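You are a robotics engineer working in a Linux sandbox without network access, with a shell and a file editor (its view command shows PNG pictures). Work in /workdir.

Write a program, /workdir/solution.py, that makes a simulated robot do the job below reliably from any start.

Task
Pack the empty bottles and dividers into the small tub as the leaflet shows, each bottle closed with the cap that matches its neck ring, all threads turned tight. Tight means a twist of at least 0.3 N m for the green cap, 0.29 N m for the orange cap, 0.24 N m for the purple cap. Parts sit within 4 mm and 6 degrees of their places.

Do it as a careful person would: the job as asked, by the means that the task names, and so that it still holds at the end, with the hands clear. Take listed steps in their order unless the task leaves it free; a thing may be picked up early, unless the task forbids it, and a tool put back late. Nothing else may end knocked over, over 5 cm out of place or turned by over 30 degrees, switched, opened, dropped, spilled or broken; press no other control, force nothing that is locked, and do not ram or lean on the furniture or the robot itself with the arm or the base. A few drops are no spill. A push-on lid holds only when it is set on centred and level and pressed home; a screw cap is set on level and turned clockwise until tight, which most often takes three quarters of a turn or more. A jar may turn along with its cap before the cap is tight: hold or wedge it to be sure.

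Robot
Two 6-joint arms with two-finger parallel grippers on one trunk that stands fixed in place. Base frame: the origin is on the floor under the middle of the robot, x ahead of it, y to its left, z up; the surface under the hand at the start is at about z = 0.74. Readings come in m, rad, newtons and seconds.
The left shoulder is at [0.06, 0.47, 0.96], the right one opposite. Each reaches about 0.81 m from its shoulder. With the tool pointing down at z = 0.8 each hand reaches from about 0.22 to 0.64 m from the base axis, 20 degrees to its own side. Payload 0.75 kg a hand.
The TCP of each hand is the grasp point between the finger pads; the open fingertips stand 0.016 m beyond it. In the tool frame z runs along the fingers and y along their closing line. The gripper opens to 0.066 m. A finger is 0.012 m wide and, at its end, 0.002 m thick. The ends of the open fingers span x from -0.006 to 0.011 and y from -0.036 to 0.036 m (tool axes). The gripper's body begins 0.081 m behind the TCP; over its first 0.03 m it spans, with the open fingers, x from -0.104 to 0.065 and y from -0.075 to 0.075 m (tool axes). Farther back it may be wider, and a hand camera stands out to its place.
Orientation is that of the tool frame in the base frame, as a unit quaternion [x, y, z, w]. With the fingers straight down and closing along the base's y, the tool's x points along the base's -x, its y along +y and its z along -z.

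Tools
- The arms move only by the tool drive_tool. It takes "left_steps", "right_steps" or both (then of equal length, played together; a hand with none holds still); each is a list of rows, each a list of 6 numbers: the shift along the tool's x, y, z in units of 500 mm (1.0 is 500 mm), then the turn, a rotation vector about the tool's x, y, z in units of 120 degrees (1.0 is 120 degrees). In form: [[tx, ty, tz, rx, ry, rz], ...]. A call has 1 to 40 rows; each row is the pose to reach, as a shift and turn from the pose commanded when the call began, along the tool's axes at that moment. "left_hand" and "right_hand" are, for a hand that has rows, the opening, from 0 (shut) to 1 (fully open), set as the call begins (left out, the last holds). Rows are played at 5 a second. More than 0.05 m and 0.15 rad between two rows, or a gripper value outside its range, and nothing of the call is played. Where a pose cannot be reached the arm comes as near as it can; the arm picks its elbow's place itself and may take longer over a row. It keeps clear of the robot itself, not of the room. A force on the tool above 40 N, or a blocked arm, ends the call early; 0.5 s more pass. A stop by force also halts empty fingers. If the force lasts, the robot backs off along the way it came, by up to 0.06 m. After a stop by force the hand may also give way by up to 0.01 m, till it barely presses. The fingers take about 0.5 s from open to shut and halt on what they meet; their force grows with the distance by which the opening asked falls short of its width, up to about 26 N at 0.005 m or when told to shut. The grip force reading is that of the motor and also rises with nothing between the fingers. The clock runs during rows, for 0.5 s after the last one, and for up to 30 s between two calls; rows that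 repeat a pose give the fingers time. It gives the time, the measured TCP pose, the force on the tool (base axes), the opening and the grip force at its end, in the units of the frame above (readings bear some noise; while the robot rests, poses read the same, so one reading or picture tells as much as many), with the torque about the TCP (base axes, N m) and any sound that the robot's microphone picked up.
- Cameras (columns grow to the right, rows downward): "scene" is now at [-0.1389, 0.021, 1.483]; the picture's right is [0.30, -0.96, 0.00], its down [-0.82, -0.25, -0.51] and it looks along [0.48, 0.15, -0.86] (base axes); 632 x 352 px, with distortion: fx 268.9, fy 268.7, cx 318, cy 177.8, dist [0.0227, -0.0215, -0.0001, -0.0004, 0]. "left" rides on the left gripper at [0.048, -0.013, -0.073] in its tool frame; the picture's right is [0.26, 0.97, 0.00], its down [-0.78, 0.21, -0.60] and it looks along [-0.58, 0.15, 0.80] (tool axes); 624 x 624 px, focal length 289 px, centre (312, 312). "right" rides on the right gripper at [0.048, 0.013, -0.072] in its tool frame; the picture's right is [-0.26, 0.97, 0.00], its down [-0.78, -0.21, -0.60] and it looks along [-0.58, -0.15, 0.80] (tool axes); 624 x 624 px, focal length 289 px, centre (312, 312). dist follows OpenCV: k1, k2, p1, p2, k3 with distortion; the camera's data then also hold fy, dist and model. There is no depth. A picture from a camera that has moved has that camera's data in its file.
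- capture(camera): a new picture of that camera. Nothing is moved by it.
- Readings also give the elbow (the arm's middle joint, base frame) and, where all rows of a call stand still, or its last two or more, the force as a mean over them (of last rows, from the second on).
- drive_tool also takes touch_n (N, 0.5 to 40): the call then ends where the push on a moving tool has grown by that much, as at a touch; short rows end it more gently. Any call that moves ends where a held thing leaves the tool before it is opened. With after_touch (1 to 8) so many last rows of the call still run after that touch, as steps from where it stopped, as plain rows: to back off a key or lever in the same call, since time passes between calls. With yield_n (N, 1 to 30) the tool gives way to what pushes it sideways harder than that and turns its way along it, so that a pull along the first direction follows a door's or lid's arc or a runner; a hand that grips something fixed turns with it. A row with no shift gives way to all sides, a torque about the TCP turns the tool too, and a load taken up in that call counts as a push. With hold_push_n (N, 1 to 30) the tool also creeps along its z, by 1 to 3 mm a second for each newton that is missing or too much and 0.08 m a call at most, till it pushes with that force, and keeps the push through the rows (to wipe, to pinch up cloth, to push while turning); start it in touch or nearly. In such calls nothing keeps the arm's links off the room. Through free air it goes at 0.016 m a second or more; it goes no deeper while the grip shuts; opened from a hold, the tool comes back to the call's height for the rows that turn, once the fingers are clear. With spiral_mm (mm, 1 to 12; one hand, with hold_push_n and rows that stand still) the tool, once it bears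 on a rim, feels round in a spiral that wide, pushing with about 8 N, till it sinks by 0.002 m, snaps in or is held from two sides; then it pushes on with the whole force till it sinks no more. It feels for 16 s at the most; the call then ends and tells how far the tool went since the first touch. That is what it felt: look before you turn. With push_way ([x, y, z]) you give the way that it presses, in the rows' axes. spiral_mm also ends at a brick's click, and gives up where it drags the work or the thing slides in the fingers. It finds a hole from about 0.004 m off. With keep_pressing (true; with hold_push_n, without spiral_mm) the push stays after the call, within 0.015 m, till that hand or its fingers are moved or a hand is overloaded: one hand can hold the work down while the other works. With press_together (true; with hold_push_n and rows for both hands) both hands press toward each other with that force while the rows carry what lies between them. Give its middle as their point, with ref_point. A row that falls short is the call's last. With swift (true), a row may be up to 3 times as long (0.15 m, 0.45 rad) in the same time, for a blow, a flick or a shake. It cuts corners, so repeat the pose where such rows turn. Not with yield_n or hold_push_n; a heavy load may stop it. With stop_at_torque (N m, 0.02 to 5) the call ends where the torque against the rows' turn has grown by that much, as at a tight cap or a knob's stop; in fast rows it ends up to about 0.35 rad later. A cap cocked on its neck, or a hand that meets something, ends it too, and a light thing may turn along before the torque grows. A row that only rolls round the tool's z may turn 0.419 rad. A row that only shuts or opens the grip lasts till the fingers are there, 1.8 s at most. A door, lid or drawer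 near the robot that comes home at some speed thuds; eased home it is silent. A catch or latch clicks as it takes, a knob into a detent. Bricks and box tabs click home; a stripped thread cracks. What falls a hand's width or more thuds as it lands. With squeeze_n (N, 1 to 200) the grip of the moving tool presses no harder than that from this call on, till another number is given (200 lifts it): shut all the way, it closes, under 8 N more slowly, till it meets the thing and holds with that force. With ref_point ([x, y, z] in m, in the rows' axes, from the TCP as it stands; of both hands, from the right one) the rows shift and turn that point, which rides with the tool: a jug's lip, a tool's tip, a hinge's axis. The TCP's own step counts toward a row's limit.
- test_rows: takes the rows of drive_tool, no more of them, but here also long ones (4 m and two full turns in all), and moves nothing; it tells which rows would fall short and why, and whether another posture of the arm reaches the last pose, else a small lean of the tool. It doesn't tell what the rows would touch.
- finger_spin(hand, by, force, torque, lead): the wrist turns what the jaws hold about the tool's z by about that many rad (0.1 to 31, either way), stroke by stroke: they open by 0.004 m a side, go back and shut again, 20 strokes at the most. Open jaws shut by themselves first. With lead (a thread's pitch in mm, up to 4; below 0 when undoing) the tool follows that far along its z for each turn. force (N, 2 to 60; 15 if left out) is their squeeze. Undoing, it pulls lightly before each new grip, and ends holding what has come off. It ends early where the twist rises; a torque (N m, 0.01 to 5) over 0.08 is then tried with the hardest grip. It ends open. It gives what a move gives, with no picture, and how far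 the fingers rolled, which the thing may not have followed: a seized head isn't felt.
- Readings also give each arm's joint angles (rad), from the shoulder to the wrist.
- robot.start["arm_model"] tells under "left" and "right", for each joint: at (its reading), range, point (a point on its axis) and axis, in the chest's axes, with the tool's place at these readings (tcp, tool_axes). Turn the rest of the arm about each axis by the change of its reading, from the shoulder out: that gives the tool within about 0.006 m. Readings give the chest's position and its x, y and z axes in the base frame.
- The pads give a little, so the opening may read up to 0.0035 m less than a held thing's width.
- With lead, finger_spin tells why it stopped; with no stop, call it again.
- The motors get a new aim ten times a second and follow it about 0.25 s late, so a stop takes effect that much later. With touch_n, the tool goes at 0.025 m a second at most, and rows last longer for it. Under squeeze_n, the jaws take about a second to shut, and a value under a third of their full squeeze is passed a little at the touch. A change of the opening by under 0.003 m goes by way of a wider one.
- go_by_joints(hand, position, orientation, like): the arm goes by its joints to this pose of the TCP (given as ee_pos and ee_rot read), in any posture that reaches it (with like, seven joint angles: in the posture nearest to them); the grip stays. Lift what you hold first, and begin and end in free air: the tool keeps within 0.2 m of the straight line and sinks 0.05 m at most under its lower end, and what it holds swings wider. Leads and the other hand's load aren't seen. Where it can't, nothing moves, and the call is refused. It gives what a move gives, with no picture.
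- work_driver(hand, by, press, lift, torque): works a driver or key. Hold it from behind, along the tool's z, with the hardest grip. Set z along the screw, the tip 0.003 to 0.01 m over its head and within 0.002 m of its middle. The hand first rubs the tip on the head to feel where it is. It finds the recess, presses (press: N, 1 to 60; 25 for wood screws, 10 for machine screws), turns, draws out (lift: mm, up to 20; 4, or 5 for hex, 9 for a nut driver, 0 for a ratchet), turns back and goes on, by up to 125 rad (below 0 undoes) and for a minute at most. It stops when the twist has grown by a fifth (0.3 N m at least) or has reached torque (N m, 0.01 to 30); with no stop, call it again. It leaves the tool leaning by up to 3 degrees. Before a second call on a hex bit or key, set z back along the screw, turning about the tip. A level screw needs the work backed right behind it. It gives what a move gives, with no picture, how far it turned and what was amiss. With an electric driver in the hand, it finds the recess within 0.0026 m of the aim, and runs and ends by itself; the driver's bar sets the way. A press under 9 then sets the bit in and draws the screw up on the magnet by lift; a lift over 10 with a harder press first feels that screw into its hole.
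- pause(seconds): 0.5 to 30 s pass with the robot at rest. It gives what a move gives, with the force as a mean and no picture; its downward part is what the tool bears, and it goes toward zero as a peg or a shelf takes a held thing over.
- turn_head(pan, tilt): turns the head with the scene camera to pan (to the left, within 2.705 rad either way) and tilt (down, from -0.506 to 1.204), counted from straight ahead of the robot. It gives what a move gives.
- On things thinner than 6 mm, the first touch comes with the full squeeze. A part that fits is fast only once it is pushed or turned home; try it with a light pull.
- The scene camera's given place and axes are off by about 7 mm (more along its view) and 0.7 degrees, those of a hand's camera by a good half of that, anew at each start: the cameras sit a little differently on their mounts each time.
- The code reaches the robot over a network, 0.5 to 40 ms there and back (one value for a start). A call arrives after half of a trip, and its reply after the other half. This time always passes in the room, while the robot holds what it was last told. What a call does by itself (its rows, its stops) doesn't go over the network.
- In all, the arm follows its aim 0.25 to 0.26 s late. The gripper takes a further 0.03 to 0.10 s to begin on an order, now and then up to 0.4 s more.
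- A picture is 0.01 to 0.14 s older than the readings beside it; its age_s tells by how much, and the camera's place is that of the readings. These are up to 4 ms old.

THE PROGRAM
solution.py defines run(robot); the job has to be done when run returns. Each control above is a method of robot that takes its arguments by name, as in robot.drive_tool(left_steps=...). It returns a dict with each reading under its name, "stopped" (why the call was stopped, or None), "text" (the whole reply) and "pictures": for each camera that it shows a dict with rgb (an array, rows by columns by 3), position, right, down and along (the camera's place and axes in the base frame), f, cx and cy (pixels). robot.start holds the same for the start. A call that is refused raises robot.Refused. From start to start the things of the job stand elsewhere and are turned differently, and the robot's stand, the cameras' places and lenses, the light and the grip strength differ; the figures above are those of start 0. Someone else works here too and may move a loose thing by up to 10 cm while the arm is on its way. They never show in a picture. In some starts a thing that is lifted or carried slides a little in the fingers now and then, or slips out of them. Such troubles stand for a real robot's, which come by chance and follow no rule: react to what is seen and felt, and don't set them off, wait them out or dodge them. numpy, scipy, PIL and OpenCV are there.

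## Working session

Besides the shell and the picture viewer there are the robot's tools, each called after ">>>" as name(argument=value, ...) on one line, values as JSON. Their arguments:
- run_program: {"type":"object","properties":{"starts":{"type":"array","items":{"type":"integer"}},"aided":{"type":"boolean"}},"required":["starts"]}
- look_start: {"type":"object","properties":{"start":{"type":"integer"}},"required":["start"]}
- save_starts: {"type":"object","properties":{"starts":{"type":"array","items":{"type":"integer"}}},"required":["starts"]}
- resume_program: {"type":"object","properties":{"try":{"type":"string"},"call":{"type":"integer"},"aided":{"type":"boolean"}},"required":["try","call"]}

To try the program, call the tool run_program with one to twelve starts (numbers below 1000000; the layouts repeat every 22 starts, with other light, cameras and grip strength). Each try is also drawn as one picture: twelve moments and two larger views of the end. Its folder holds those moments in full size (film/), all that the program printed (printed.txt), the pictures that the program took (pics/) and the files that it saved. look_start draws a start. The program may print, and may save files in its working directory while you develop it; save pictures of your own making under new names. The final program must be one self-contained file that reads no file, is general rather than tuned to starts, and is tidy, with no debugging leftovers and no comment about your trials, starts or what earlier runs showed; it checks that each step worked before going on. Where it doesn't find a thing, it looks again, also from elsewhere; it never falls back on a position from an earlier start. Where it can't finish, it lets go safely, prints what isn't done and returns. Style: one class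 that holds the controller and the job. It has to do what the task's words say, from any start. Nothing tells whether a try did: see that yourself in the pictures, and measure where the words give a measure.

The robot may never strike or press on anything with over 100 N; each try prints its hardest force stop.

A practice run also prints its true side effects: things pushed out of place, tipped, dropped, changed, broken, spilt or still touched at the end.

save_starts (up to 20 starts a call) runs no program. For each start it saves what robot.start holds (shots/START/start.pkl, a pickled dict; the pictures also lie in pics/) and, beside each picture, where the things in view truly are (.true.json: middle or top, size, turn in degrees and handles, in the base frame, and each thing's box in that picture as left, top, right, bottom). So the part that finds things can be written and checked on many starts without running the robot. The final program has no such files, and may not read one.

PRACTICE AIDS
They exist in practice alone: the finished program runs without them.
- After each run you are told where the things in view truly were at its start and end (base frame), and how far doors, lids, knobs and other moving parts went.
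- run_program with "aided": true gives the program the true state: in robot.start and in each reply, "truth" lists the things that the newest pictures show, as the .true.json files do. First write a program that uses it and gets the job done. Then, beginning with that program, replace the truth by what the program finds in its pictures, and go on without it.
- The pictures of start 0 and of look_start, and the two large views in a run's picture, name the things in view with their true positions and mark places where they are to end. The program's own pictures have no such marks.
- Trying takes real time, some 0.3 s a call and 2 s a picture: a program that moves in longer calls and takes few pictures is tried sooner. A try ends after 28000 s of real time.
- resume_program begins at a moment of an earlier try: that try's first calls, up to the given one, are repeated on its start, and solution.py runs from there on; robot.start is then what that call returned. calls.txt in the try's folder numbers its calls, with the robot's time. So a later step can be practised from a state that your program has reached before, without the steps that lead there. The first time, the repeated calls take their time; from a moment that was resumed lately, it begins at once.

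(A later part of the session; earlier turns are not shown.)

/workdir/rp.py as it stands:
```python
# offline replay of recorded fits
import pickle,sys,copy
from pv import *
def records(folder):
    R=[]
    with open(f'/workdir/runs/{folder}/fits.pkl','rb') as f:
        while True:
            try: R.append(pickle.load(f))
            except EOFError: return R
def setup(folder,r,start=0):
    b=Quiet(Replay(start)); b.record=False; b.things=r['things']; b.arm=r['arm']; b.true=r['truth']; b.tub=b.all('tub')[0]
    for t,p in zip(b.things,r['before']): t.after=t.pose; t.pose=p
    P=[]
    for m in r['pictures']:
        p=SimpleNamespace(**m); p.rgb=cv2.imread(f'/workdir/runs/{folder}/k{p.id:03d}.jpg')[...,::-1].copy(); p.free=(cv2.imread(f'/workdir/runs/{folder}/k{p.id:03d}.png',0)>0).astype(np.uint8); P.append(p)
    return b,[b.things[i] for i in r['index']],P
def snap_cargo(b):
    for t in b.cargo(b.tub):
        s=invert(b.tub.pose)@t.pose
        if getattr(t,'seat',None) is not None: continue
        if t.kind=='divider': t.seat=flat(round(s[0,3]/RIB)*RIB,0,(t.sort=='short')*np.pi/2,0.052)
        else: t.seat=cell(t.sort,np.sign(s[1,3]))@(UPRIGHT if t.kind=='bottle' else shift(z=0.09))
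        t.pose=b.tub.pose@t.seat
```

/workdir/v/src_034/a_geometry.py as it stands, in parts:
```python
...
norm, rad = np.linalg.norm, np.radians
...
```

>>> run_program(starts=[100,101,102,103,104,105,106,107,108,109,110,111], aided=false)

```text
start 100: the program ran to its end; ended at 1871 s after 1115 calls; force stops 0; side effects: none; picture: runs/034_start100/film.png
truly, at the start (base frame, m): small tub middle [0.563, 0.12, 0.785], turned -93.0 degrees; long divider middle [0.384, 0.046, 0.796], turned -82.0 degrees; short divider middle [0.313, 0.036, 0.796], turned -82.0 degrees; short divider middle [0.349, 0.041, 0.796], turned -82.0 degrees; small lime bottle middle [0.564, 0.285, 0.767], turned 90.0 degrees; small lime bottle middle [0.505, -0.304, 0.767], turned 86.0 degrees; small peach bottle middle [0.548, -0.192, 0.767], turned -86.0 degrees; small peach bottle middle [0.459, 0.488, 0.767], turned -80.0 degrees; small cherry bottle middle [0.492, 0.386, 0.767], turned 91.0 degrees; small cherry bottle middle [0.54, -0.064, 0.767], turned 90.0 degrees; green cap middle [0.358, -0.196, 0.747], turned -93.0 degrees; green cap middle [0.327, 0.266, 0.747], turned -90.0 degrees; orange cap middle [0.297, 0.426, 0.747], turned -84.0 degrees; orange cap middle [0.333, -0.101, 0.747], turned -83.0 degrees; purple cap middle [0.333, -0.285, 0.747], turned -90.0 degrees; purple cap middle [0.352, 0.397, 0.747], turned -91.0 degrees
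truly, at the end (base frame, m): small tub middle [0.391, -0.179, 0.785], turned 21.0 degrees; long divider middle [0.391, -0.18, 0.792], turned 21.0 degrees; short divider middle [0.422, -0.169, 0.792], turned 110.0 degrees; short divider middle [0.362, -0.191, 0.792], turned 111.0 degrees; small lime bottle middle [0.464, -0.185, 0.838], turned 136.0 degrees; small lime bottle middle [0.44, -0.125, 0.838], turned -93.0 degrees; small peach bottle middle [0.379, -0.148, 0.838], turned -55.0 degrees; small peach bottle middle [0.403, -0.211, 0.838], turned 126.0 degrees; small cherry bottle middle [0.342, -0.232, 0.838], turned 126.0 degrees; small cherry bottle middle [0.319, -0.169, 0.838], turned -53.0 degrees; green cap middle [0.464, -0.185, 0.928], turned -166.0 degrees; green cap middle [0.44, -0.125, 0.928], turned 94.0 degrees; orange cap middle [0.379, -0.148, 0.928], turned 50.0 degrees; orange cap middle [0.403, -0.211, 0.928], turned 150.0 degrees; purple cap middle [0.342, -0.232, 0.928], turned 82.0 degrees; purple cap middle [0.319, -0.169, 0.928], turned 57.0 degrees

start 101: the program ran to its end; ended at 1629 s after 973 calls; force stops 0; side effects: none; picture: runs/034_start101/film.png
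truly, at the start (base frame, m): small tub middle [0.499, 0.002, 0.785], turned -103.0 degrees; long divider middle [0.345, -0.013, 0.796], turned -82.0 degrees; short divider middle [0.274, -0.024, 0.796], turned -82.0 degrees; short divider middle [0.31, -0.018, 0.796], turned -82.0 degrees; small lime bottle middle [0.456, 0.193, 0.767], turned 94.0 degrees; small lime bottle middle [0.485, -0.363, 0.767], turned 92.0 degrees; small peach bottle middle [0.513, -0.269, 0.767], turned -90.0 degrees; small peach bottle middle [0.561, 0.394, 0.767], turned -96.0 degrees; small cherry bottle middle [0.454, 0.287, 0.767], turned 89.0 degrees; small cherry bottle middle [0.447, -0.178, 0.767], turned 90.0 degrees; green cap middle [0.277, -0.298, 0.747], turned -89.0 degrees; green cap middle [0.258, 0.189, 0.747], turned -85.0 degrees; orange cap middle [0.314, 0.367, 0.747], turned -88.0 degrees; orange cap middle [0.276, -0.138, 0.747], turned -99.0 degrees; purple cap middle [0.27, -0.378, 0.747], turned -92.0 degrees; purple cap middle [0.26, 0.283, 0.747], turned -91.0 degrees
truly, at the end (base frame, m): small tub middle [0.386, 0.175, 0.785], turned 156.0 degrees; long divider middle [0.386, 0.176, 0.792], turned 156.0 degrees; short divider middle [0.356, 0.189, 0.792], turned 66.0 degrees; short divider middle [0.416, 0.163, 0.792], turned 67.0 degrees; small lime bottle middle [0.312, 0.173, 0.838], turned 120.0 degrees; small lime bottle middle [0.34, 0.233, 0.838], turned -114.0 degrees; small peach bottle middle [0.402, 0.206, 0.838], turned -99.0 degrees; small peach bottle middle [0.373, 0.148, 0.838], turned 117.0 degrees; small cherry bottle middle [0.433, 0.12, 0.838], turned 143.0 degrees; small cherry bottle middle [0.459, 0.181, 0.838], turned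 -108.0 degrees; green cap middle [0.312, 0.173, 0.928], turned -157.0 degrees; green cap middle [0.34, 0.233, 0.928], turned 175.0 degrees; orange cap middle [0.402, 0.206, 0.928], turned 129.0 degrees; orange cap middle [0.373, 0.148, 0.928], turned 173.0 degrees; purple cap middle [0.433, 0.12, 0.928], turned -126.0 degrees; purple cap middle [0.459, 0.181, 0.928], turned -117.0 degrees

start 102: the program ran to its end; ended at 1872 s after 1143 calls; force stops 0; side effects: none; picture: runs/034_start102/film.png
truly, at the start (base frame, m): small tub middle [0.609, -0.039, 0.785], turned -86.0 degrees; long divider middle [0.443, -0.117, 0.796], turned -79.0 degrees; short divider middle [0.373, -0.13, 0.796], turned -79.0 degrees; short divider middle [0.408, -0.124, 0.796], turned -79.0 degrees; small lime bottle middle [0.618, 0.144, 0.767], turned 92.0 degrees; small lime bottle middle [0.658, -0.431, 0.767], turned 93.0 degrees; small peach bottle middle [0.594, -0.306, 0.767], turned -92.0 degrees; small peach bottle middle [0.598, 0.328, 0.767], turned -91.0 degrees; small cherry bottle middle [0.582, 0.231, 0.767], turned 90.0 degrees; small cherry bottle middle [0.591, -0.216, 0.767], turned 92.0 degrees; green cap middle [0.427, -0.343, 0.747], turned -91.0 degrees; green cap middle [0.417, 0.116, 0.747], turned -83.0 degrees; orange cap middle [0.41, 0.334, 0.747], turned -90.0 degrees; orange cap middle [0.364, -0.227, 0.747], turned -94.0 degrees; purple cap middle [0.405, -0.435, 0.747], turned -91.0 degrees; purple cap middle [0.382, 0.236, 0.747], turned -89.0 degrees
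truly, at the end (base frame, m): small tub middle [0.413, 0.182, 0.785], turned 152.0 degrees; long divider middle [0.412, 0.182, 0.792], turned 152.0 degrees; short divider middle [0.384, 0.198, 0.792], turned 62.0 degrees; short divider middle [0.441, 0.167, 0.792], turned 62.0 degrees; small lime bottle middle [0.34, 0.184, 0.838], turned 167.0 degrees; small lime bottle middle [0.37, 0.243, 0.838], turned -120.0 degrees; small peach bottle middle [0.429, 0.211, 0.838], turned -109.0 degrees; small peach bottle middle [0.397, 0.155, 0.838], turned 111.0 degrees; small cherry bottle middle [0.455, 0.125, 0.838], turned 138.0 degrees; small cherry bottle middle [0.484, 0.182, 0.838], turned -103.0 degrees; green cap middle [0.34, 0.184, 0.928], turned -115.0 degrees; green cap middle [0.37, 0.243, 0.928], turned -82.0 degrees; orange cap middle [0.429, 0.211, 0.928], turned -76.0 degrees; orange cap middle [0.397, 0.155, 0.928], turned -170.0 degrees; purple cap middle [0.455, 0.125, 0.928], turned -109.0 degrees; purple cap middle [0.484, 0.182, 0.928], turned -145.0 degrees

start 103: the program ran to its end; ended at 1791 s after 1095 calls; force stops 0; side effects: none; picture: runs/034_start103/film.png
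truly, at the start (base frame, m): small tub middle [0.504, -0.045, 0.785], turned -92.0 degrees; long divider middle [0.349, -0.088, 0.796], turned -88.0 degrees; short divider middle [0.277, -0.091, 0.796], turned -88.0 degrees; short divider middle [0.313, -0.09, 0.796], turned -88.0 degrees; small lime bottle middle [0.493, 0.138, 0.767], turned 88.0 degrees; small lime bottle middle [0.469, -0.451, 0.767], turned 80.0 degrees; small peach bottle middle [0.399, -0.335, 0.767], turned -100.0 degrees; small peach bottle middle [0.474, 0.345, 0.767], turned -84.0 degrees; small cherry bottle middle [0.492, 0.236, 0.767], turned 90.0 degrees; small cherry bottle middle [0.478, -0.233, 0.767], turned 89.0 degrees; green cap middle [0.268, -0.334, 0.747], turned -95.0 degrees; green cap middle [0.356, 0.136, 0.747], turned -96.0 degrees; orange cap middle [0.309, 0.326, 0.747], turned -98.0 degrees; orange cap middle [0.312, -0.236, 0.747], turned -87.0 degrees; purple cap middle [0.321, -0.432, 0.747], turned -91.0 degrees; purple cap middle [0.298, 0.232, 0.747], turned -92.0 degrees
truly, at the end (base frame, m): small tub middle [0.385, 0.171, 0.785], turned 156.0 degrees; long divider middle [0.384, 0.172, 0.792], turned 157.0 degrees; short divider middle [0.355, 0.184, 0.792], turned 66.0 degrees; short divider middle [0.414, 0.158, 0.792], turned 67.0 degrees; small lime bottle middle [0.312, 0.168, 0.838], turned 108.0 degrees; small lime bottle middle [0.338, 0.228, 0.838], turned -77.0 degrees; small peach bottle middle [0.398, 0.2, 0.838], turned -130.0 degrees; small peach bottle middle [0.373, 0.142, 0.838], turned 145.0 degrees; small cherry bottle middle [0.432, 0.115, 0.838], turned 113.0 degrees; small cherry bottle middle [0.459, 0.175, 0.838], turned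 -102.0 degrees; green cap middle [0.312, 0.168, 0.928], turned -43.0 degrees; green cap middle [0.338, 0.228, 0.928], turned -168.0 degrees; orange cap middle [0.398, 0.2, 0.928], turned 107.0 degrees; orange cap middle [0.373, 0.142, 0.928], turned -57.0 degrees; purple cap middle [0.432, 0.115, 0.928], turned -5.0 degrees; purple cap middle [0.459, 0.175, 0.928], turned 125.0 degrees

start 104: the program ran to its end; ended at 2025 s after 1244 calls; force stops 0; side effects: none; picture: runs/034_start104/film.png
truly, at the start (base frame, m): small tub middle [0.568, 0.117, 0.785], turned 178.0 degrees; long divider middle [0.369, 0.126, 0.796], turned -89.0 degrees; short divider middle [0.297, 0.124, 0.796], turned -89.0 degrees; short divider middle [0.333, 0.125, 0.796], turned -89.0 degrees; small lime bottle middle [0.536, 0.273, 0.767], turned 90.0 degrees; small lime bottle middle [0.56, -0.276, 0.767], turned 92.0 degrees; small peach bottle middle [0.542, -0.181, 0.767], turned -90.0 degrees; small peach bottle middle [0.616, 0.487, 0.767], turned -95.0 degrees; small cherry bottle middle [0.541, 0.383, 0.767], turned 94.0 degrees; small cherry bottle middle [0.602, -0.065, 0.767], turned 100.0 degrees; green cap middle [0.331, -0.209, 0.747], turned -93.0 degrees; green cap middle [0.329, 0.275, 0.747], turned -84.0 degrees; orange cap middle [0.344, 0.455, 0.747], turned -88.0 degrees; orange cap middle [0.338, -0.048, 0.747], turned -98.0 degrees; purple cap middle [0.41, -0.293, 0.747], turned -87.0 degrees; purple cap middle [0.333, 0.354, 0.747], turned -81.0 degrees
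truly, at the end (base frame, m): small tub middle [0.392, -0.169, 0.785], turned 25.0 degrees; long divider middle [0.392, -0.169, 0.792], turned 25.0 degrees; short divider middle [0.362, -0.183, 0.792], turned 115.0 degrees; short divider middle [0.422, -0.156, 0.792], turned 115.0 degrees; small lime bottle middle [0.349, -0.227, 0.838], turned 160.0 degrees; small lime bottle middle [0.321, -0.166, 0.838], turned -110.0 degrees; small peach bottle middle [0.381, -0.138, 0.838], turned -73.0 degrees; small peach bottle middle [0.409, -0.2, 0.838], turned 159.0 degrees; small cherry bottle middle [0.465, -0.172, 0.838], turned 158.0 degrees; small cherry bottle middle [0.439, -0.11, 0.838], turned -104.0 degrees; green cap middle [0.349, -0.227, 0.928], turned -149.0 degrees; green cap middle [0.321, -0.166, 0.928], turned 16.0 degrees; orange cap middle [0.381, -0.138, 0.928], turned -15.0 degrees; orange cap middle [0.409, -0.2, 0.928], turned 136.0 degrees; purple cap middle [0.465, -0.172, 0.928], turned 116.0 degrees; purple cap middle [0.439, -0.11, 0.928], turned -21.0 degrees

start 105: the program ran to its end; ended at 1947 s after 1181 calls; force stops 0; side effects: none; picture: runs/034_start105/film.png
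truly, at the start (base frame, m): small tub middle [0.576, 0.094, 0.785], turned -20.0 degrees; long divider middle [0.415, 0.173, 0.796], turned -90.0 degrees; short divider middle [0.343, 0.174, 0.796], turned -90.0 degrees; short divider middle [0.379, 0.174, 0.796], turned -90.0 degrees; small lime bottle middle [0.552, 0.256, 0.767], turned 91.0 degrees; small lime bottle middle [0.545, -0.299, 0.767], turned 92.0 degrees; small peach bottle middle [0.515, -0.174, 0.767], turned -93.0 degrees; small peach bottle middle [0.513, 0.507, 0.767], turned -78.0 degrees; small cherry bottle middle [0.467, 0.352, 0.767], turned 96.0 degrees; small cherry bottle middle [0.558, -0.076, 0.767], turned 94.0 degrees; green cap middle [0.347, -0.225, 0.747], turned -92.0 degrees; green cap middle [0.307, 0.25, 0.747], turned -84.0 degrees; orange cap middle [0.35, 0.472, 0.747], turned -91.0 degrees; orange cap middle [0.404, -0.086, 0.747], turned -81.0 degrees; purple cap middle [0.357, -0.329, 0.747], turned -85.0 degrees; purple cap middle [0.336, 0.37, 0.747], turned -87.0 degrees
truly, at the end (base frame, m): small tub middle [0.39, -0.182, 0.785], turned -154.0 degrees; long divider middle [0.39, -0.182, 0.792], turned 27.0 degrees; short divider middle [0.361, -0.197, 0.792], turned 117.0 degrees; short divider middle [0.419, -0.168, 0.792], turned 116.0 degrees; small lime bottle middle [0.348, -0.239, 0.838], turned 110.0 degrees; small lime bottle middle [0.317, -0.181, 0.838], turned -92.0 degrees; small peach bottle middle [0.376, -0.153, 0.838], turned -61.0 degrees; small peach bottle middle [0.406, -0.21, 0.838], turned 161.0 degrees; small cherry bottle middle [0.464, -0.182, 0.838], turned -178.0 degrees; small cherry bottle middle [0.436, -0.122, 0.838],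 turned -77.0 degrees; green cap middle [0.348, -0.239, 0.928], turned 118.0 degrees; green cap middle [0.317, -0.181, 0.928], turned 22.0 degrees; orange cap middle [0.376, -0.153, 0.928], turned -14.0 degrees; orange cap middle [0.406, -0.21, 0.928], turned 168.0 degrees; purple cap middle [0.464, -0.182, 0.928], turned -29.0 degrees; purple cap middle [0.436, -0.122, 0.928], turned -33.0 degrees

start 106: the program ran to its end; ended at 1925 s after 1148 calls; force stops 0; side effects: none; picture: runs/034_start106/film.png
truly, at the start (base frame, m): small tub middle [0.61, 0.092, 0.785], turned -84.0 degrees; long divider middle [0.457, 0.084, 0.796], turned -81.0 degrees; short divider middle [0.386, 0.074, 0.796], turned -81.0 degrees; short divider middle [0.421, 0.079, 0.796], turned -81.0 degrees; small lime bottle middle [0.574, 0.287, 0.767], turned 88.0 degrees; small lime bottle middle [0.566, -0.265, 0.767], turned 87.0 degrees; small peach bottle middle [0.581, -0.172, 0.767], turned -92.0 degrees; small peach bottle middle [0.753, 0.41, 0.767], turned -99.0 degrees; small cherry bottle middle [0.546, 0.388, 0.767], turned 89.0 degrees; small cherry bottle middle [0.574, -0.081, 0.767], turned 92.0 degrees; green cap middle [0.346, -0.185, 0.747], turned -95.0 degrees; green cap middle [0.383, 0.303, 0.747], turned -89.0 degrees; orange cap middle [0.4, 0.47, 0.747], turned -90.0 degrees; orange cap middle [0.443, -0.107, 0.747], turned -102.0 degrees; purple cap middle [0.363, -0.277, 0.747], turned -92.0 degrees; purple cap middle [0.371, 0.373, 0.747], turned -89.0 degrees
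truly, at the end (base frame, m): small tub middle [0.412, -0.19, 0.785], turned 27.0 degrees; long divider middle [0.413, -0.19, 0.792], turned 27.0 degrees; short divider middle [0.442, -0.175, 0.792], turned 117.0 degrees; short divider middle [0.384, -0.204, 0.792], turned 117.0 degrees; small lime bottle middle [0.486, -0.186, 0.838], turned 102.0 degrees; small lime bottle middle [0.457, -0.129, 0.838], turned -104.0 degrees; small peach bottle middle [0.399, -0.16, 0.838], turned -23.0 degrees; small peach bottle middle [0.43, -0.217, 0.838], turned 102.0 degrees; small cherry bottle middle [0.37, -0.247, 0.838], turned 132.0 degrees; small cherry bottle middle [0.341, -0.189, 0.838], turned -28.0 degrees; green cap middle [0.486, -0.186, 0.928], turned -136.0 degrees; green cap middle [0.457, -0.129, 0.928], turned 60.0 degrees; orange cap middle [0.399, -0.16, 0.928], turned 31.0 degrees; orange cap middle [0.43, -0.217, 0.928], turned 107.0 degrees; purple cap middle [0.37, -0.247, 0.928], turned 98.0 degrees; purple cap middle [0.341, -0.189, 0.928], turned 61.0 degrees

start 107: the program ran to its end; ended at 1827 s after 1115 calls; force stops 0; side effects: none; picture: runs/034_start107/film.png
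truly, at the start (base frame, m): small tub middle [0.593, -0.091, 0.785], turned -155.0 degrees; long divider middle [0.382, -0.104, 0.796], turned -64.0 degrees; short divider middle [0.317, -0.135, 0.796], turned -64.0 degrees; short divider middle [0.35, -0.119, 0.796], turned -64.0 degrees; small lime bottle middle [0.538, 0.082, 0.767], turned 90.0 degrees; small lime bottle middle [0.495, -0.513, 0.767], turned 81.0 degrees; small peach bottle middle [0.501, -0.387, 0.767], turned -92.0 degrees; small peach bottle middle [0.578, 0.296, 0.767], turned -88.0 degrees; small cherry bottle middle [0.531, 0.183, 0.767], turned 87.0 degrees; small cherry bottle middle [0.578, -0.274, 0.767], turned 94.0 degrees; green cap middle [0.327, -0.397, 0.747], turned -93.0 degrees; green cap middle [0.371, 0.071, 0.747], turned -95.0 degrees; orange cap middle [0.324, 0.256, 0.747], turned -90.0 degrees; orange cap middle [0.37, -0.269, 0.747], turned -91.0 degrees; purple cap middle [0.317, -0.472, 0.747], turned -94.0 degrees; purple cap middle [0.358, 0.172, 0.747], turned -87.0 degrees
truly, at the end (base frame, m): small tub middle [0.394, 0.178, 0.785], turned -25.0 degrees; long divider middle [0.394, 0.178, 0.792], turned 155.0 degrees; short divider middle [0.423, 0.163, 0.792], turned -115.0 degrees; short divider middle [0.364, 0.192, 0.792], turned 65.0 degrees; small lime bottle middle [0.44, 0.12, 0.838], turned 112.0 degrees; small lime bottle middle [0.468, 0.179, 0.838], turned -70.0 degrees; small peach bottle middle [0.409, 0.207, 0.838], turned -70.0 degrees; small peach bottle middle [0.381, 0.148, 0.838], turned 80.0 degrees; small cherry bottle middle [0.322, 0.177, 0.838], turned 79.0 degrees; small cherry bottle middle [0.348, 0.237, 0.838], turned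 -75.0 degrees; green cap middle [0.44, 0.12, 0.928], turned -39.0 degrees; green cap middle [0.468, 0.179, 0.928], turned 100.0 degrees; orange cap middle [0.409, 0.207, 0.928], turned -156.0 degrees; orange cap middle [0.381, 0.148, 0.928], turned -33.0 degrees; purple cap middle [0.322, 0.177, 0.928], turned -23.0 degrees; purple cap middle [0.348, 0.237, 0.928], turned 170.0 degrees

start 108: the program ran to its end; ended at 1919 s after 1157 calls; force stops 0; side effects: none; picture: runs/034_start108/film.png
truly, at the start (base frame, m): small tub middle [0.564, 0.055, 0.785], turned 96.0 degrees; long divider middle [0.418, 0.092, 0.796], turned -96.0 degrees; short divider middle [0.347, 0.099, 0.796], turned -96.0 degrees; short divider middle [0.383, 0.095, 0.796], turned -96.0 degrees; small lime bottle middle [0.522, 0.243, 0.767], turned 92.0 degrees; small lime bottle middle [0.572, -0.327, 0.767], turned 94.0 degrees; small peach bottle middle [0.603, -0.224, 0.767], turned -87.0 degrees; small peach bottle middle [0.652, 0.478, 0.767], turned -98.0 degrees; small cherry bottle middle [0.512, 0.34, 0.767], turned 91.0 degrees; small cherry bottle middle [0.52, -0.123, 0.767], turned 88.0 degrees; green cap middle [0.327, -0.242, 0.747], turned -91.0 degrees; green cap middle [0.321, 0.215, 0.747], turned -82.0 degrees; orange cap middle [0.372, 0.402, 0.747], turned -85.0 degrees; orange cap middle [0.35, -0.044, 0.747], turned -101.0 degrees; purple cap middle [0.343, -0.329, 0.747], turned -90.0 degrees; purple cap middle [0.342, 0.342, 0.747], turned -93.0 degrees
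truly, at the end (base frame, m): small tub middle [0.382, -0.181, 0.785], turned -158.0 degrees; long divider middle [0.382, -0.181, 0.792], turned 22.0 degrees; short divider middle [0.413, -0.168, 0.792], turned 112.0 degrees; short divider middle [0.352, -0.193, 0.792], turned 113.0 degrees; small lime bottle middle [0.456, -0.186, 0.838], turned 95.0 degrees; small lime bottle middle [0.43, -0.124, 0.838], turned -110.0 degrees; small peach bottle middle [0.369, -0.15, 0.838], turned -53.0 degrees; small peach bottle middle [0.395, -0.211, 0.838], turned 97.0 degrees; small cherry bottle middle [0.335, -0.235, 0.838], turned 112.0 degrees; small cherry bottle middle [0.309, -0.175, 0.838], turned -56.0 degrees; green cap middle [0.456, -0.186, 0.928], turned -94.0 degrees; green cap middle [0.43, -0.124, 0.928], turned 1.0 degrees; orange cap middle [0.369, -0.15, 0.928], turned -26.0 degrees; orange cap middle [0.395, -0.211, 0.928], turned 129.0 degrees; purple cap middle [0.335, -0.235, 0.928], turned -10.0 degrees; purple cap middle [0.309, -0.175, 0.928], turned -28.0 degrees

start 109: the program ran to its end; ended at 1740 s after 1053 calls; force stops 0; side effects: none; picture: runs/034_start109/film.png
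truly, at the start (base frame, m): small tub middle [0.539, -0.043, 0.785], turned -63.0 degrees; long divider middle [0.364, -0.026, 0.796], turned -120.0 degrees; short divider middle [0.301, 0.01, 0.796], turned -120.0 degrees; short divider middle [0.332, -0.008, 0.796], turned -120.0 degrees; small lime bottle middle [0.479, 0.14, 0.767], turned 93.0 degrees; small lime bottle middle [0.442, -0.443, 0.767], turned 83.0 degrees; small peach bottle middle [0.43, -0.337, 0.767], turned -92.0 degrees; small peach bottle middle [0.511, 0.337, 0.767], turned -85.0 degrees; small cherry bottle middle [0.474, 0.235, 0.767], turned 91.0 degrees; small cherry bottle middle [0.518, -0.233, 0.767], turned 91.0 degrees; green cap middle [0.295, -0.35, 0.747], turned -90.0 degrees; green cap middle [0.302, 0.137, 0.747], turned -93.0 degrees; orange cap middle [0.244, 0.303, 0.747], turned -90.0 degrees; orange cap middle [0.337, -0.24, 0.747], turned -88.0 degrees; purple cap middle [0.31, -0.435, 0.747], turned -90.0 degrees; purple cap middle [0.322, 0.225, 0.747], turned -90.0 degrees
truly, at the end (base frame, m): small tub middle [0.375, 0.185, 0.785], turned 159.0 degrees; long divider middle [0.376, 0.186, 0.792], turned -21.0 degrees; short divider middle [0.345, 0.197, 0.792], turned 69.0 degrees; short divider middle [0.406, 0.173, 0.792], turned 69.0 degrees; small lime bottle middle [0.304, 0.178, 0.838], turned 116.0 degrees; small lime bottle middle [0.327, 0.24, 0.838], turned -92.0 degrees; small peach bottle middle [0.388, 0.214, 0.838], turned -126.0 degrees; small peach bottle middle [0.365, 0.154, 0.838], turned 116.0 degrees; small cherry bottle middle [0.424, 0.131, 0.838], turned 111.0 degrees; small cherry bottle middle [0.448, 0.192, 0.838], turned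 -104.0 degrees; green cap middle [0.304, 0.178, 0.928], turned -53.0 degrees; green cap middle [0.327, 0.24, 0.928], turned 177.0 degrees; orange cap middle [0.388, 0.214, 0.928], turned -111.0 degrees; orange cap middle [0.365, 0.154, 0.928], turned -63.0 degrees; purple cap middle [0.424, 0.131, 0.928], turned -10.0 degrees; purple cap middle [0.448, 0.192, 0.928], turned 125.0 degrees

start 110: the program ran to its end; ended at 1898 s after 1178 calls; force stops 0; side effects: none; picture: runs/034_start110/film.png
truly, at the start (base frame, m): small tub middle [0.526, 0.101, 0.785], turned 82.0 degrees; long divider middle [0.393, 0.101, 0.796], turned -103.0 degrees; short divider middle [0.323, 0.117, 0.796], turned -103.0 degrees; short divider middle [0.358, 0.109, 0.796], turned -103.0 degrees; small lime bottle middle [0.494, 0.286, 0.767], turned 95.0 degrees; small lime bottle middle [0.571, -0.323, 0.767], turned 89.0 degrees; small peach bottle middle [0.483, -0.188, 0.767], turned -92.0 degrees; small peach bottle middle [0.53, 0.51, 0.767], turned -90.0 degrees; small cherry bottle middle [0.534, 0.383, 0.767], turned 90.0 degrees; small cherry bottle middle [0.522, -0.071, 0.767], turned 90.0 degrees; green cap middle [0.326, -0.209, 0.747], turned -88.0 degrees; green cap middle [0.363, 0.237, 0.747], turned -87.0 degrees; orange cap middle [0.303, 0.454, 0.747], turned -90.0 degrees; orange cap middle [0.305, -0.049, 0.747], turned -93.0 degrees; purple cap middle [0.357, -0.284, 0.747], turned -91.0 degrees; purple cap middle [0.329, 0.388, 0.747], turned -91.0 degrees
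truly, at the end (base frame, m): small tub middle [0.389, -0.172, 0.785], turned -155.0 degrees; long divider middle [0.389, -0.172, 0.792], turned 25.0 degrees; short divider middle [0.418, -0.158, 0.792], turned 115.0 degrees; short divider middle [0.359, -0.186, 0.792], turned 115.0 degrees; small lime bottle middle [0.461, -0.173, 0.838], turned 145.0 degrees; small lime bottle middle [0.436, -0.115, 0.838], turned -51.0 degrees; small peach bottle middle [0.376, -0.14, 0.838], turned -54.0 degrees; small peach bottle middle [0.405, -0.201, 0.838], turned 100.0 degrees; small cherry bottle middle [0.345, -0.229, 0.838], turned 123.0 degrees; small cherry bottle middle [0.317, -0.169, 0.838], turned -50.0 degrees; green cap middle [0.461, -0.173, 0.928], turned -145.0 degrees; green cap middle [0.436, -0.115, 0.928], turned 1.0 degrees; orange cap middle [0.376, -0.14, 0.928], turned -48.0 degrees; orange cap middle [0.405, -0.201, 0.928], turned 126.0 degrees; purple cap middle [0.345, -0.229, 0.928], turned 83.0 degrees; purple cap middle [0.317, -0.169, 0.928], turned -30.0 degrees

start 111: the program ran to its end; ended at 1838 s after 1111 calls; force stops 0; side effects: none; picture: runs/034_start111/film.png
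truly, at the start (base frame, m): small tub middle [0.621, 0.108, 0.785], turned 138.0 degrees; long divider middle [0.458, 0.032, 0.796], turned -85.0 degrees; short divider middle [0.386, 0.027, 0.796], turned -85.0 degrees; short divider middle [0.422, 0.03, 0.796], turned -85.0 degrees; small lime bottle middle [0.613, 0.283, 0.767], turned 89.0 degrees; small lime bottle middle [0.627, -0.323, 0.767], turned 95.0 degrees; small peach bottle middle [0.555, -0.189, 0.767], turned -89.0 degrees; small peach bottle middle [0.517, 0.501, 0.767], turned -80.0 degrees; small cherry bottle middle [0.549, 0.378, 0.767], turned 95.0 degrees; small cherry bottle middle [0.582, -0.076, 0.767], turned 89.0 degrees; green cap middle [0.392, -0.191, 0.747], turned -94.0 degrees; green cap middle [0.368, 0.215, 0.747], turned -81.0 degrees; orange cap middle [0.346, 0.444, 0.747], turned -87.0 degrees; orange cap middle [0.396, -0.089, 0.747], turned -83.0 degrees; purple cap middle [0.433, -0.301, 0.747], turned -86.0 degrees; purple cap middle [0.395, 0.386, 0.747], turned -92.0 degrees
truly, at the end (base frame, m): small tub middle [0.416, -0.198, 0.785], turned -158.0 degrees; long divider middle [0.415, -0.199, 0.792], turned 23.0 degrees; short divider middle [0.446, -0.186, 0.792], turned 112.0 degrees; short divider middle [0.385, -0.211, 0.792], turned 112.0 degrees; small lime bottle middle [0.489, -0.203, 0.838], turned 135.0 degrees; small lime bottle middle [0.465, -0.142, 0.838], turned -83.0 degrees; small peach bottle middle [0.404, -0.168, 0.838], turned -53.0 degrees; small peach bottle middle [0.429, -0.229, 0.838], turned 127.0 degrees; small cherry bottle middle [0.366, -0.253, 0.838], turned 128.0 degrees; small cherry bottle middle [0.344, -0.192, 0.838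], turned -61.0 degrees; green cap middle [0.489, -0.203, 0.928], turned -168.0 degrees; green cap middle [0.465, -0.142, 0.928], turned -129.0 degrees; orange cap middle [0.404, -0.168, 0.928], turned 136.0 degrees; orange cap middle [0.429, -0.229, 0.928], turned -169.0 degrees; purple cap middle [0.366, -0.253, 0.928], turned -127.0 degrees; purple cap middle [0.344, -0.192, 0.928], turned 136.0 degrees
```

```bash
cd /workdir; cat fin.py; ls runs/034_start100 runs/034_start100/film | head -40; for d in runs/034_start*; do echo "$d: $(wc -c < $d/printed.txt) $(head -c 300 $d/printed.txt)"; done; head -c 600 runs/034_start100/calls.txt
```

```text
from rp import *
import glob
# true final offsets (mm) of the parts from their places, from the last recorded truth
for f in sorted(glob.glob('runs/'+sys.argv[1])):
    f=f.split('/')[1]; R=records(f); T=R[-1]['truth']; u=[t for t in T or [] if t['name'].endswith('tub')]
    if not u: print(f,'no truth'); continue
    L=[t for t in T if t['name'].endswith('bottle')]; P=np.array([t['centre'][:2] for t in L])-u[0]['centre'][:2]
    yaws=[t['yaw'] for t in T if t['name'].endswith('divider')]+[u[0]['yaw']]; yaw=rad(u[0]['yaw']+np.mean([(y-u[0]['yaw']+45)%90-45 for y in yaws]))
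    Q=P@turn(2,yaw)[:2,:2]; E=Q-np.c_[np.round(Q[:,0]/CELL[0])*CELL[0],np.sign(Q[:,1])*CELL[1]]
    print(f,len(L),(norm(E,axis=1)*1000).round(1),[t['tilt'] for t in L],[(t['centre'][2],t['tilt']) for t in T if t['name'].endswith('divider')])
runs/034_start100:
calls.txt
film
film.png
pics
printed.txt
solution.py

runs/034_start100/film:
00_0s.png
01_54s.png
02_127s.png
03_182s.png
04_281s.png
05_437s.png
06_669s.png
07_873s.png
08_1075s.png
09_1256s.png
10_1546s.png
11_1871s.png
runs/034_start100: 0 
runs/034_start101: 0 
runs/034_start102: 0 
runs/034_start103: 0 
runs/034_start104: 0 
runs/034_start105: 0 
runs/034_start106: 0 
runs/034_start107: 0 
runs/034_start108: 0 
runs/034_start109: 0 
runs/034_start110: 0 
runs/034_start111: 0 
1 0.8 s go_by_joints
2 3.5 s drive_tool
3 4.3 s go_by_joints
4 8.5 s drive_tool
5 12.6 s drive_tool
6 12.6 s capture
7 15.4 s drive_tool
8 15.4 s capture
9 18.7 s drive_tool
10 18.7 s capture
11 22.7 s drive_tool
12 24.2 s drive_tool
13 24.2 s capture
14 27.2 s drive_tool
15 27.2 s capture
16 30.7 s drive_tool
17 32.9 s drive_tool
18 32.9 s capture
19 36.4 s drive_tool
20 36.4 s capture
21 40.2 s drive_tool
22 40.2 s capture
23 41.9 s drive_tool
24 41.9 s capture
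25 45.3 s drive_tool
26 45.3 s capture
27 49.2 s drive_tool
28 51.3 s drive_tool
29 51.3 s capture
30 54.3 s drive_tool
31 58.4 s dr
```

View /workdir/runs/034_start104/film.png

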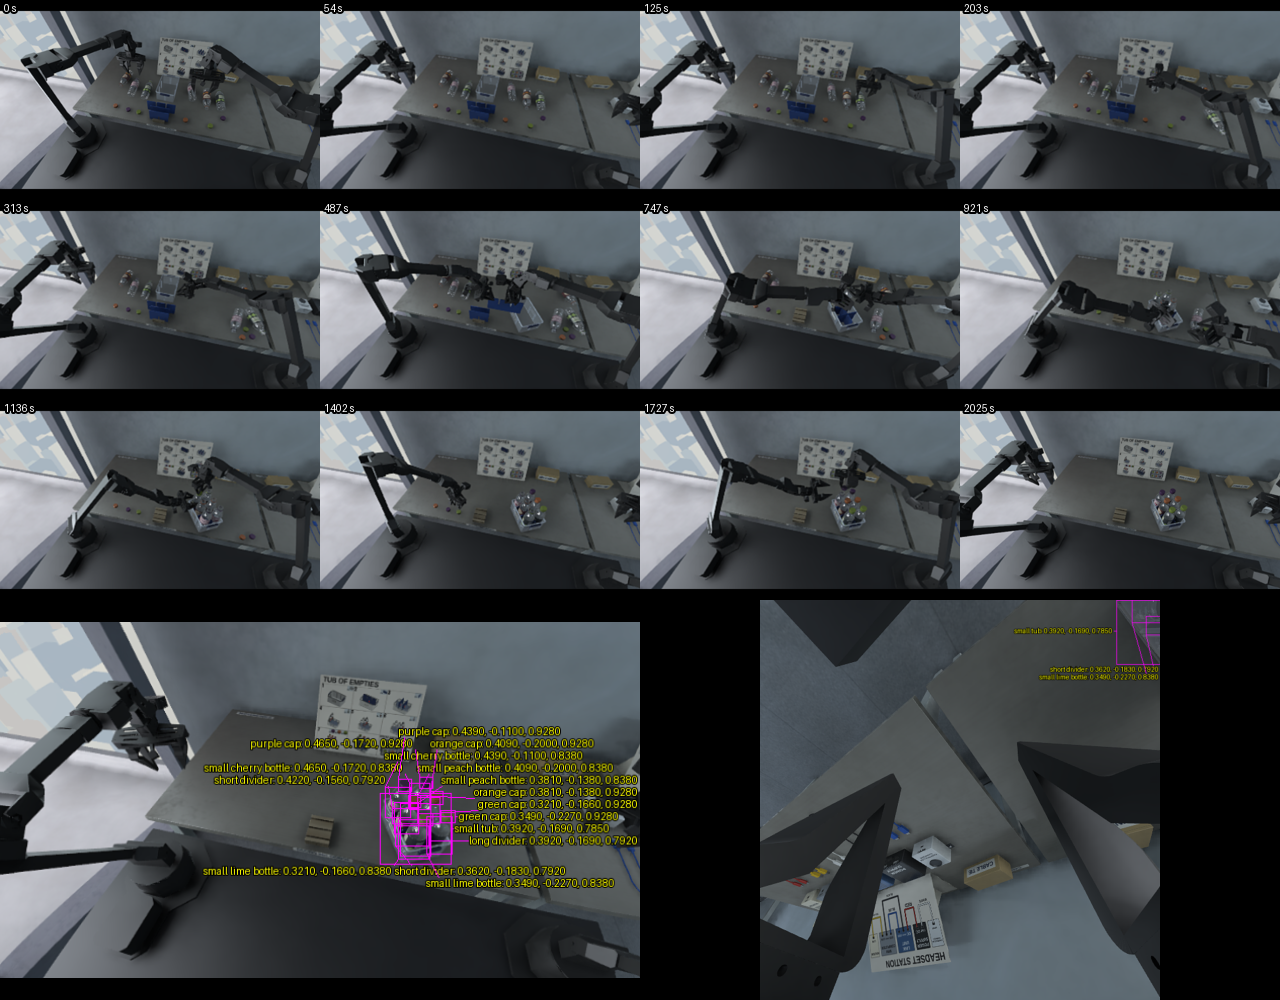

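```bash
cd /workdir && cat > end034.txt <<'E'
100 .391 -.179 21 | .391 -.18 21 .422 -.169 110 .362 -.191 111 | .464 -.185 .44 -.125 .379 -.148 .403 -.211 .342 -.232 .319 -.169
101 .386 .175 156 | .386 .176 156 .356 .189 66 .416 .163 67 | .312 .173 .34 .233 .402 .206 .373 .148 .433 .12 .459 .181
102 .413 .182 152 | .412 .182 152 .384 .198 62 .441 .167 62 | .34 .184 .37 .243 .429 .211 .397 .155 .455 .125 .484 .182
103 .385 .171 156 | .384 .172 157 .355 .184 66 .414 .158 67 | .312 .168 .338 .228 .398 .2 .373 .142 .432 .115 .459 .175
104 .392 -.169 25 | .392 -.169 25 .362 -.183 115 .422 -.156 115 | .349 -.227 .321 -.166 .381 -.138 .409 -.2 .465 -.172 .439 -.11
105 .39 -.182 -154 | .39 -.182 27 .361 -.197 117 .419 -.168 116 | .348 -.239 .317 -.181 .376 -.153 .406 -.21 .464 -.182 .436 -.122
106 .412 -.19 27 | .413 -.19 27 .442 -.175 117 .384 -.204 117 | .486 -.186 .457 -.129 .399 -.16 .43 -.217 .37 -.247 .341 -.189
107 .394 .178 -25 | .394 .178 155 .423 .163 -115 .364 .192 65 | .44 .12 .468 .179 .409 .207 .381 .148 .322 .177 .348 .237
108 .382 -.181 -158 | .382 -.181 22 .413 -.168 112 .352 -.193 113 | .456 -.186 .43 -.124 .369 -.15 .395 -.211 .335 -.235 .309 -.175
109 .375 .185 159 | .376 .186 -21 .345 .197 69 .406 .173 69 | .304 .178 .327 .24 .388 .214 .365 .154 .424 .131 .448 .192
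110 .389 -.172 -155 | .389 -.172 25 .418 -.158 115 .359 -.186 115 | .461 -.173 .436 -.115 .376 -.14 .405 -.201 .345 -.229 .317 -.169
111 .416 -.198 -158 | .415 -.199 23 .446 -.186 112 .385 -.211 112 | .489 -.203 .465 -.142 .404 -.168 .429 -.229 .366 -.253 .344 -.192
E
cat > endm.py <<'E'
import sys,numpy as np
for l in open(sys.argv[1]):
    a,d,b=[np.array(p.split(),float) for p in l.split('|')]; d=d.reshape(3,3); b=b.reshape(6,2)
    dy=(d[:,2]-a[3]+45)%90-45; y=np.radians(a[3]+dy.sum()/4); R=np.array([[np.cos(y),-np.sin(y)],[np.sin(y),np.cos(y)]])
    Q=(b-a[1:3])@R*1000; E=Q-np.c_[np.round(Q[:,0]/65.2)*65.2,np.sign(Q[:,1])*32.6]
    D=(d[:,:2]-a[1:3])@R*1000; F=D-np.c_[[0,*np.sign(D[1:,0])*32.6],[0,0,0]]
    print(int(a[0]),'bottles',np.linalg.norm(E,axis=1).round(1),'cols',np.round(Q[:,0]/65.2).astype(int),'dividers',np.linalg.norm(F,axis=1).round(1),'turn',abs(dy).max())
E
python3 endm.py end034.txt
```

```text
100 bottles [1.5 0.6 0.7 1.6 0.7 2.7] cols [ 1  1  0  0 -1 -1] dividers [1.  1.6 1.6] turn 1.0
101 bottles [2.  2.  3.1 2.8 1.2 2.4] cols [ 1  1  0  0 -1 -1] dividers [1.  0.9 1.1] turn 1.0
102 bottles [0.2 1.8 0.7 1.9 2.4 2.6] cols [ 1  1  0  0 -1 -1] dividers [1.  0.7 0.8] turn 0.0
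103 bottles [0.9 1.1 0.9 1.3 0.2 1.2] cols [ 1  1  0  0 -1 -1] dividers [1.4 0.1 0.9] turn 1.0
104 bottles [2.5 2.1 3.1 3.5 1.  2.5] cols [-1 -1  0  0  1  1] dividers [0.  0.5 0.9] turn 0.0
105 bottles [2.2 0.9 0.6 1.9 1.1 2.8] cols [ 1  1  0  0 -1 -1] dividers [0.  0.5 0.6] turn 1.0
106 bottles [3.6 2.9 2.  3.8 2.1 2.4] cols [ 1  1  0  0 -1 -1] dividers [1.  1.  1.3] turn 0.0
107 bottles [1.1 1.5 1.3 0.9 1.3 2. ] cols [ 1  1  0  0 -1 -1] dividers [0.  1.3 0.5] turn 0.0
108 bottles [1.4 2.1 1.1 0.7 1.3 0.6] cols [-1 -1  0  0  1  1] dividers [0.  1.1 0.4] turn 1.0
109 bottles [1.6 1.7 1.9 1.8 0.3 0.5] cols [ 1  1  0  0 -1 -1] dividers [1.4 0.5 0.6] turn 0.0
110 bottles [1.3 1.7 2.6 2.3 1.3 1.3] cols [-1 -1  0  0  1  1] dividers [0.  0.6 0.5] turn 0.0
111 bottles [0.6 1.5 0.4 1.1 2.  0.9] cols [-1 -1  0  0  1  1] dividers [1.4 0.4 1.1] turn 1.0
```

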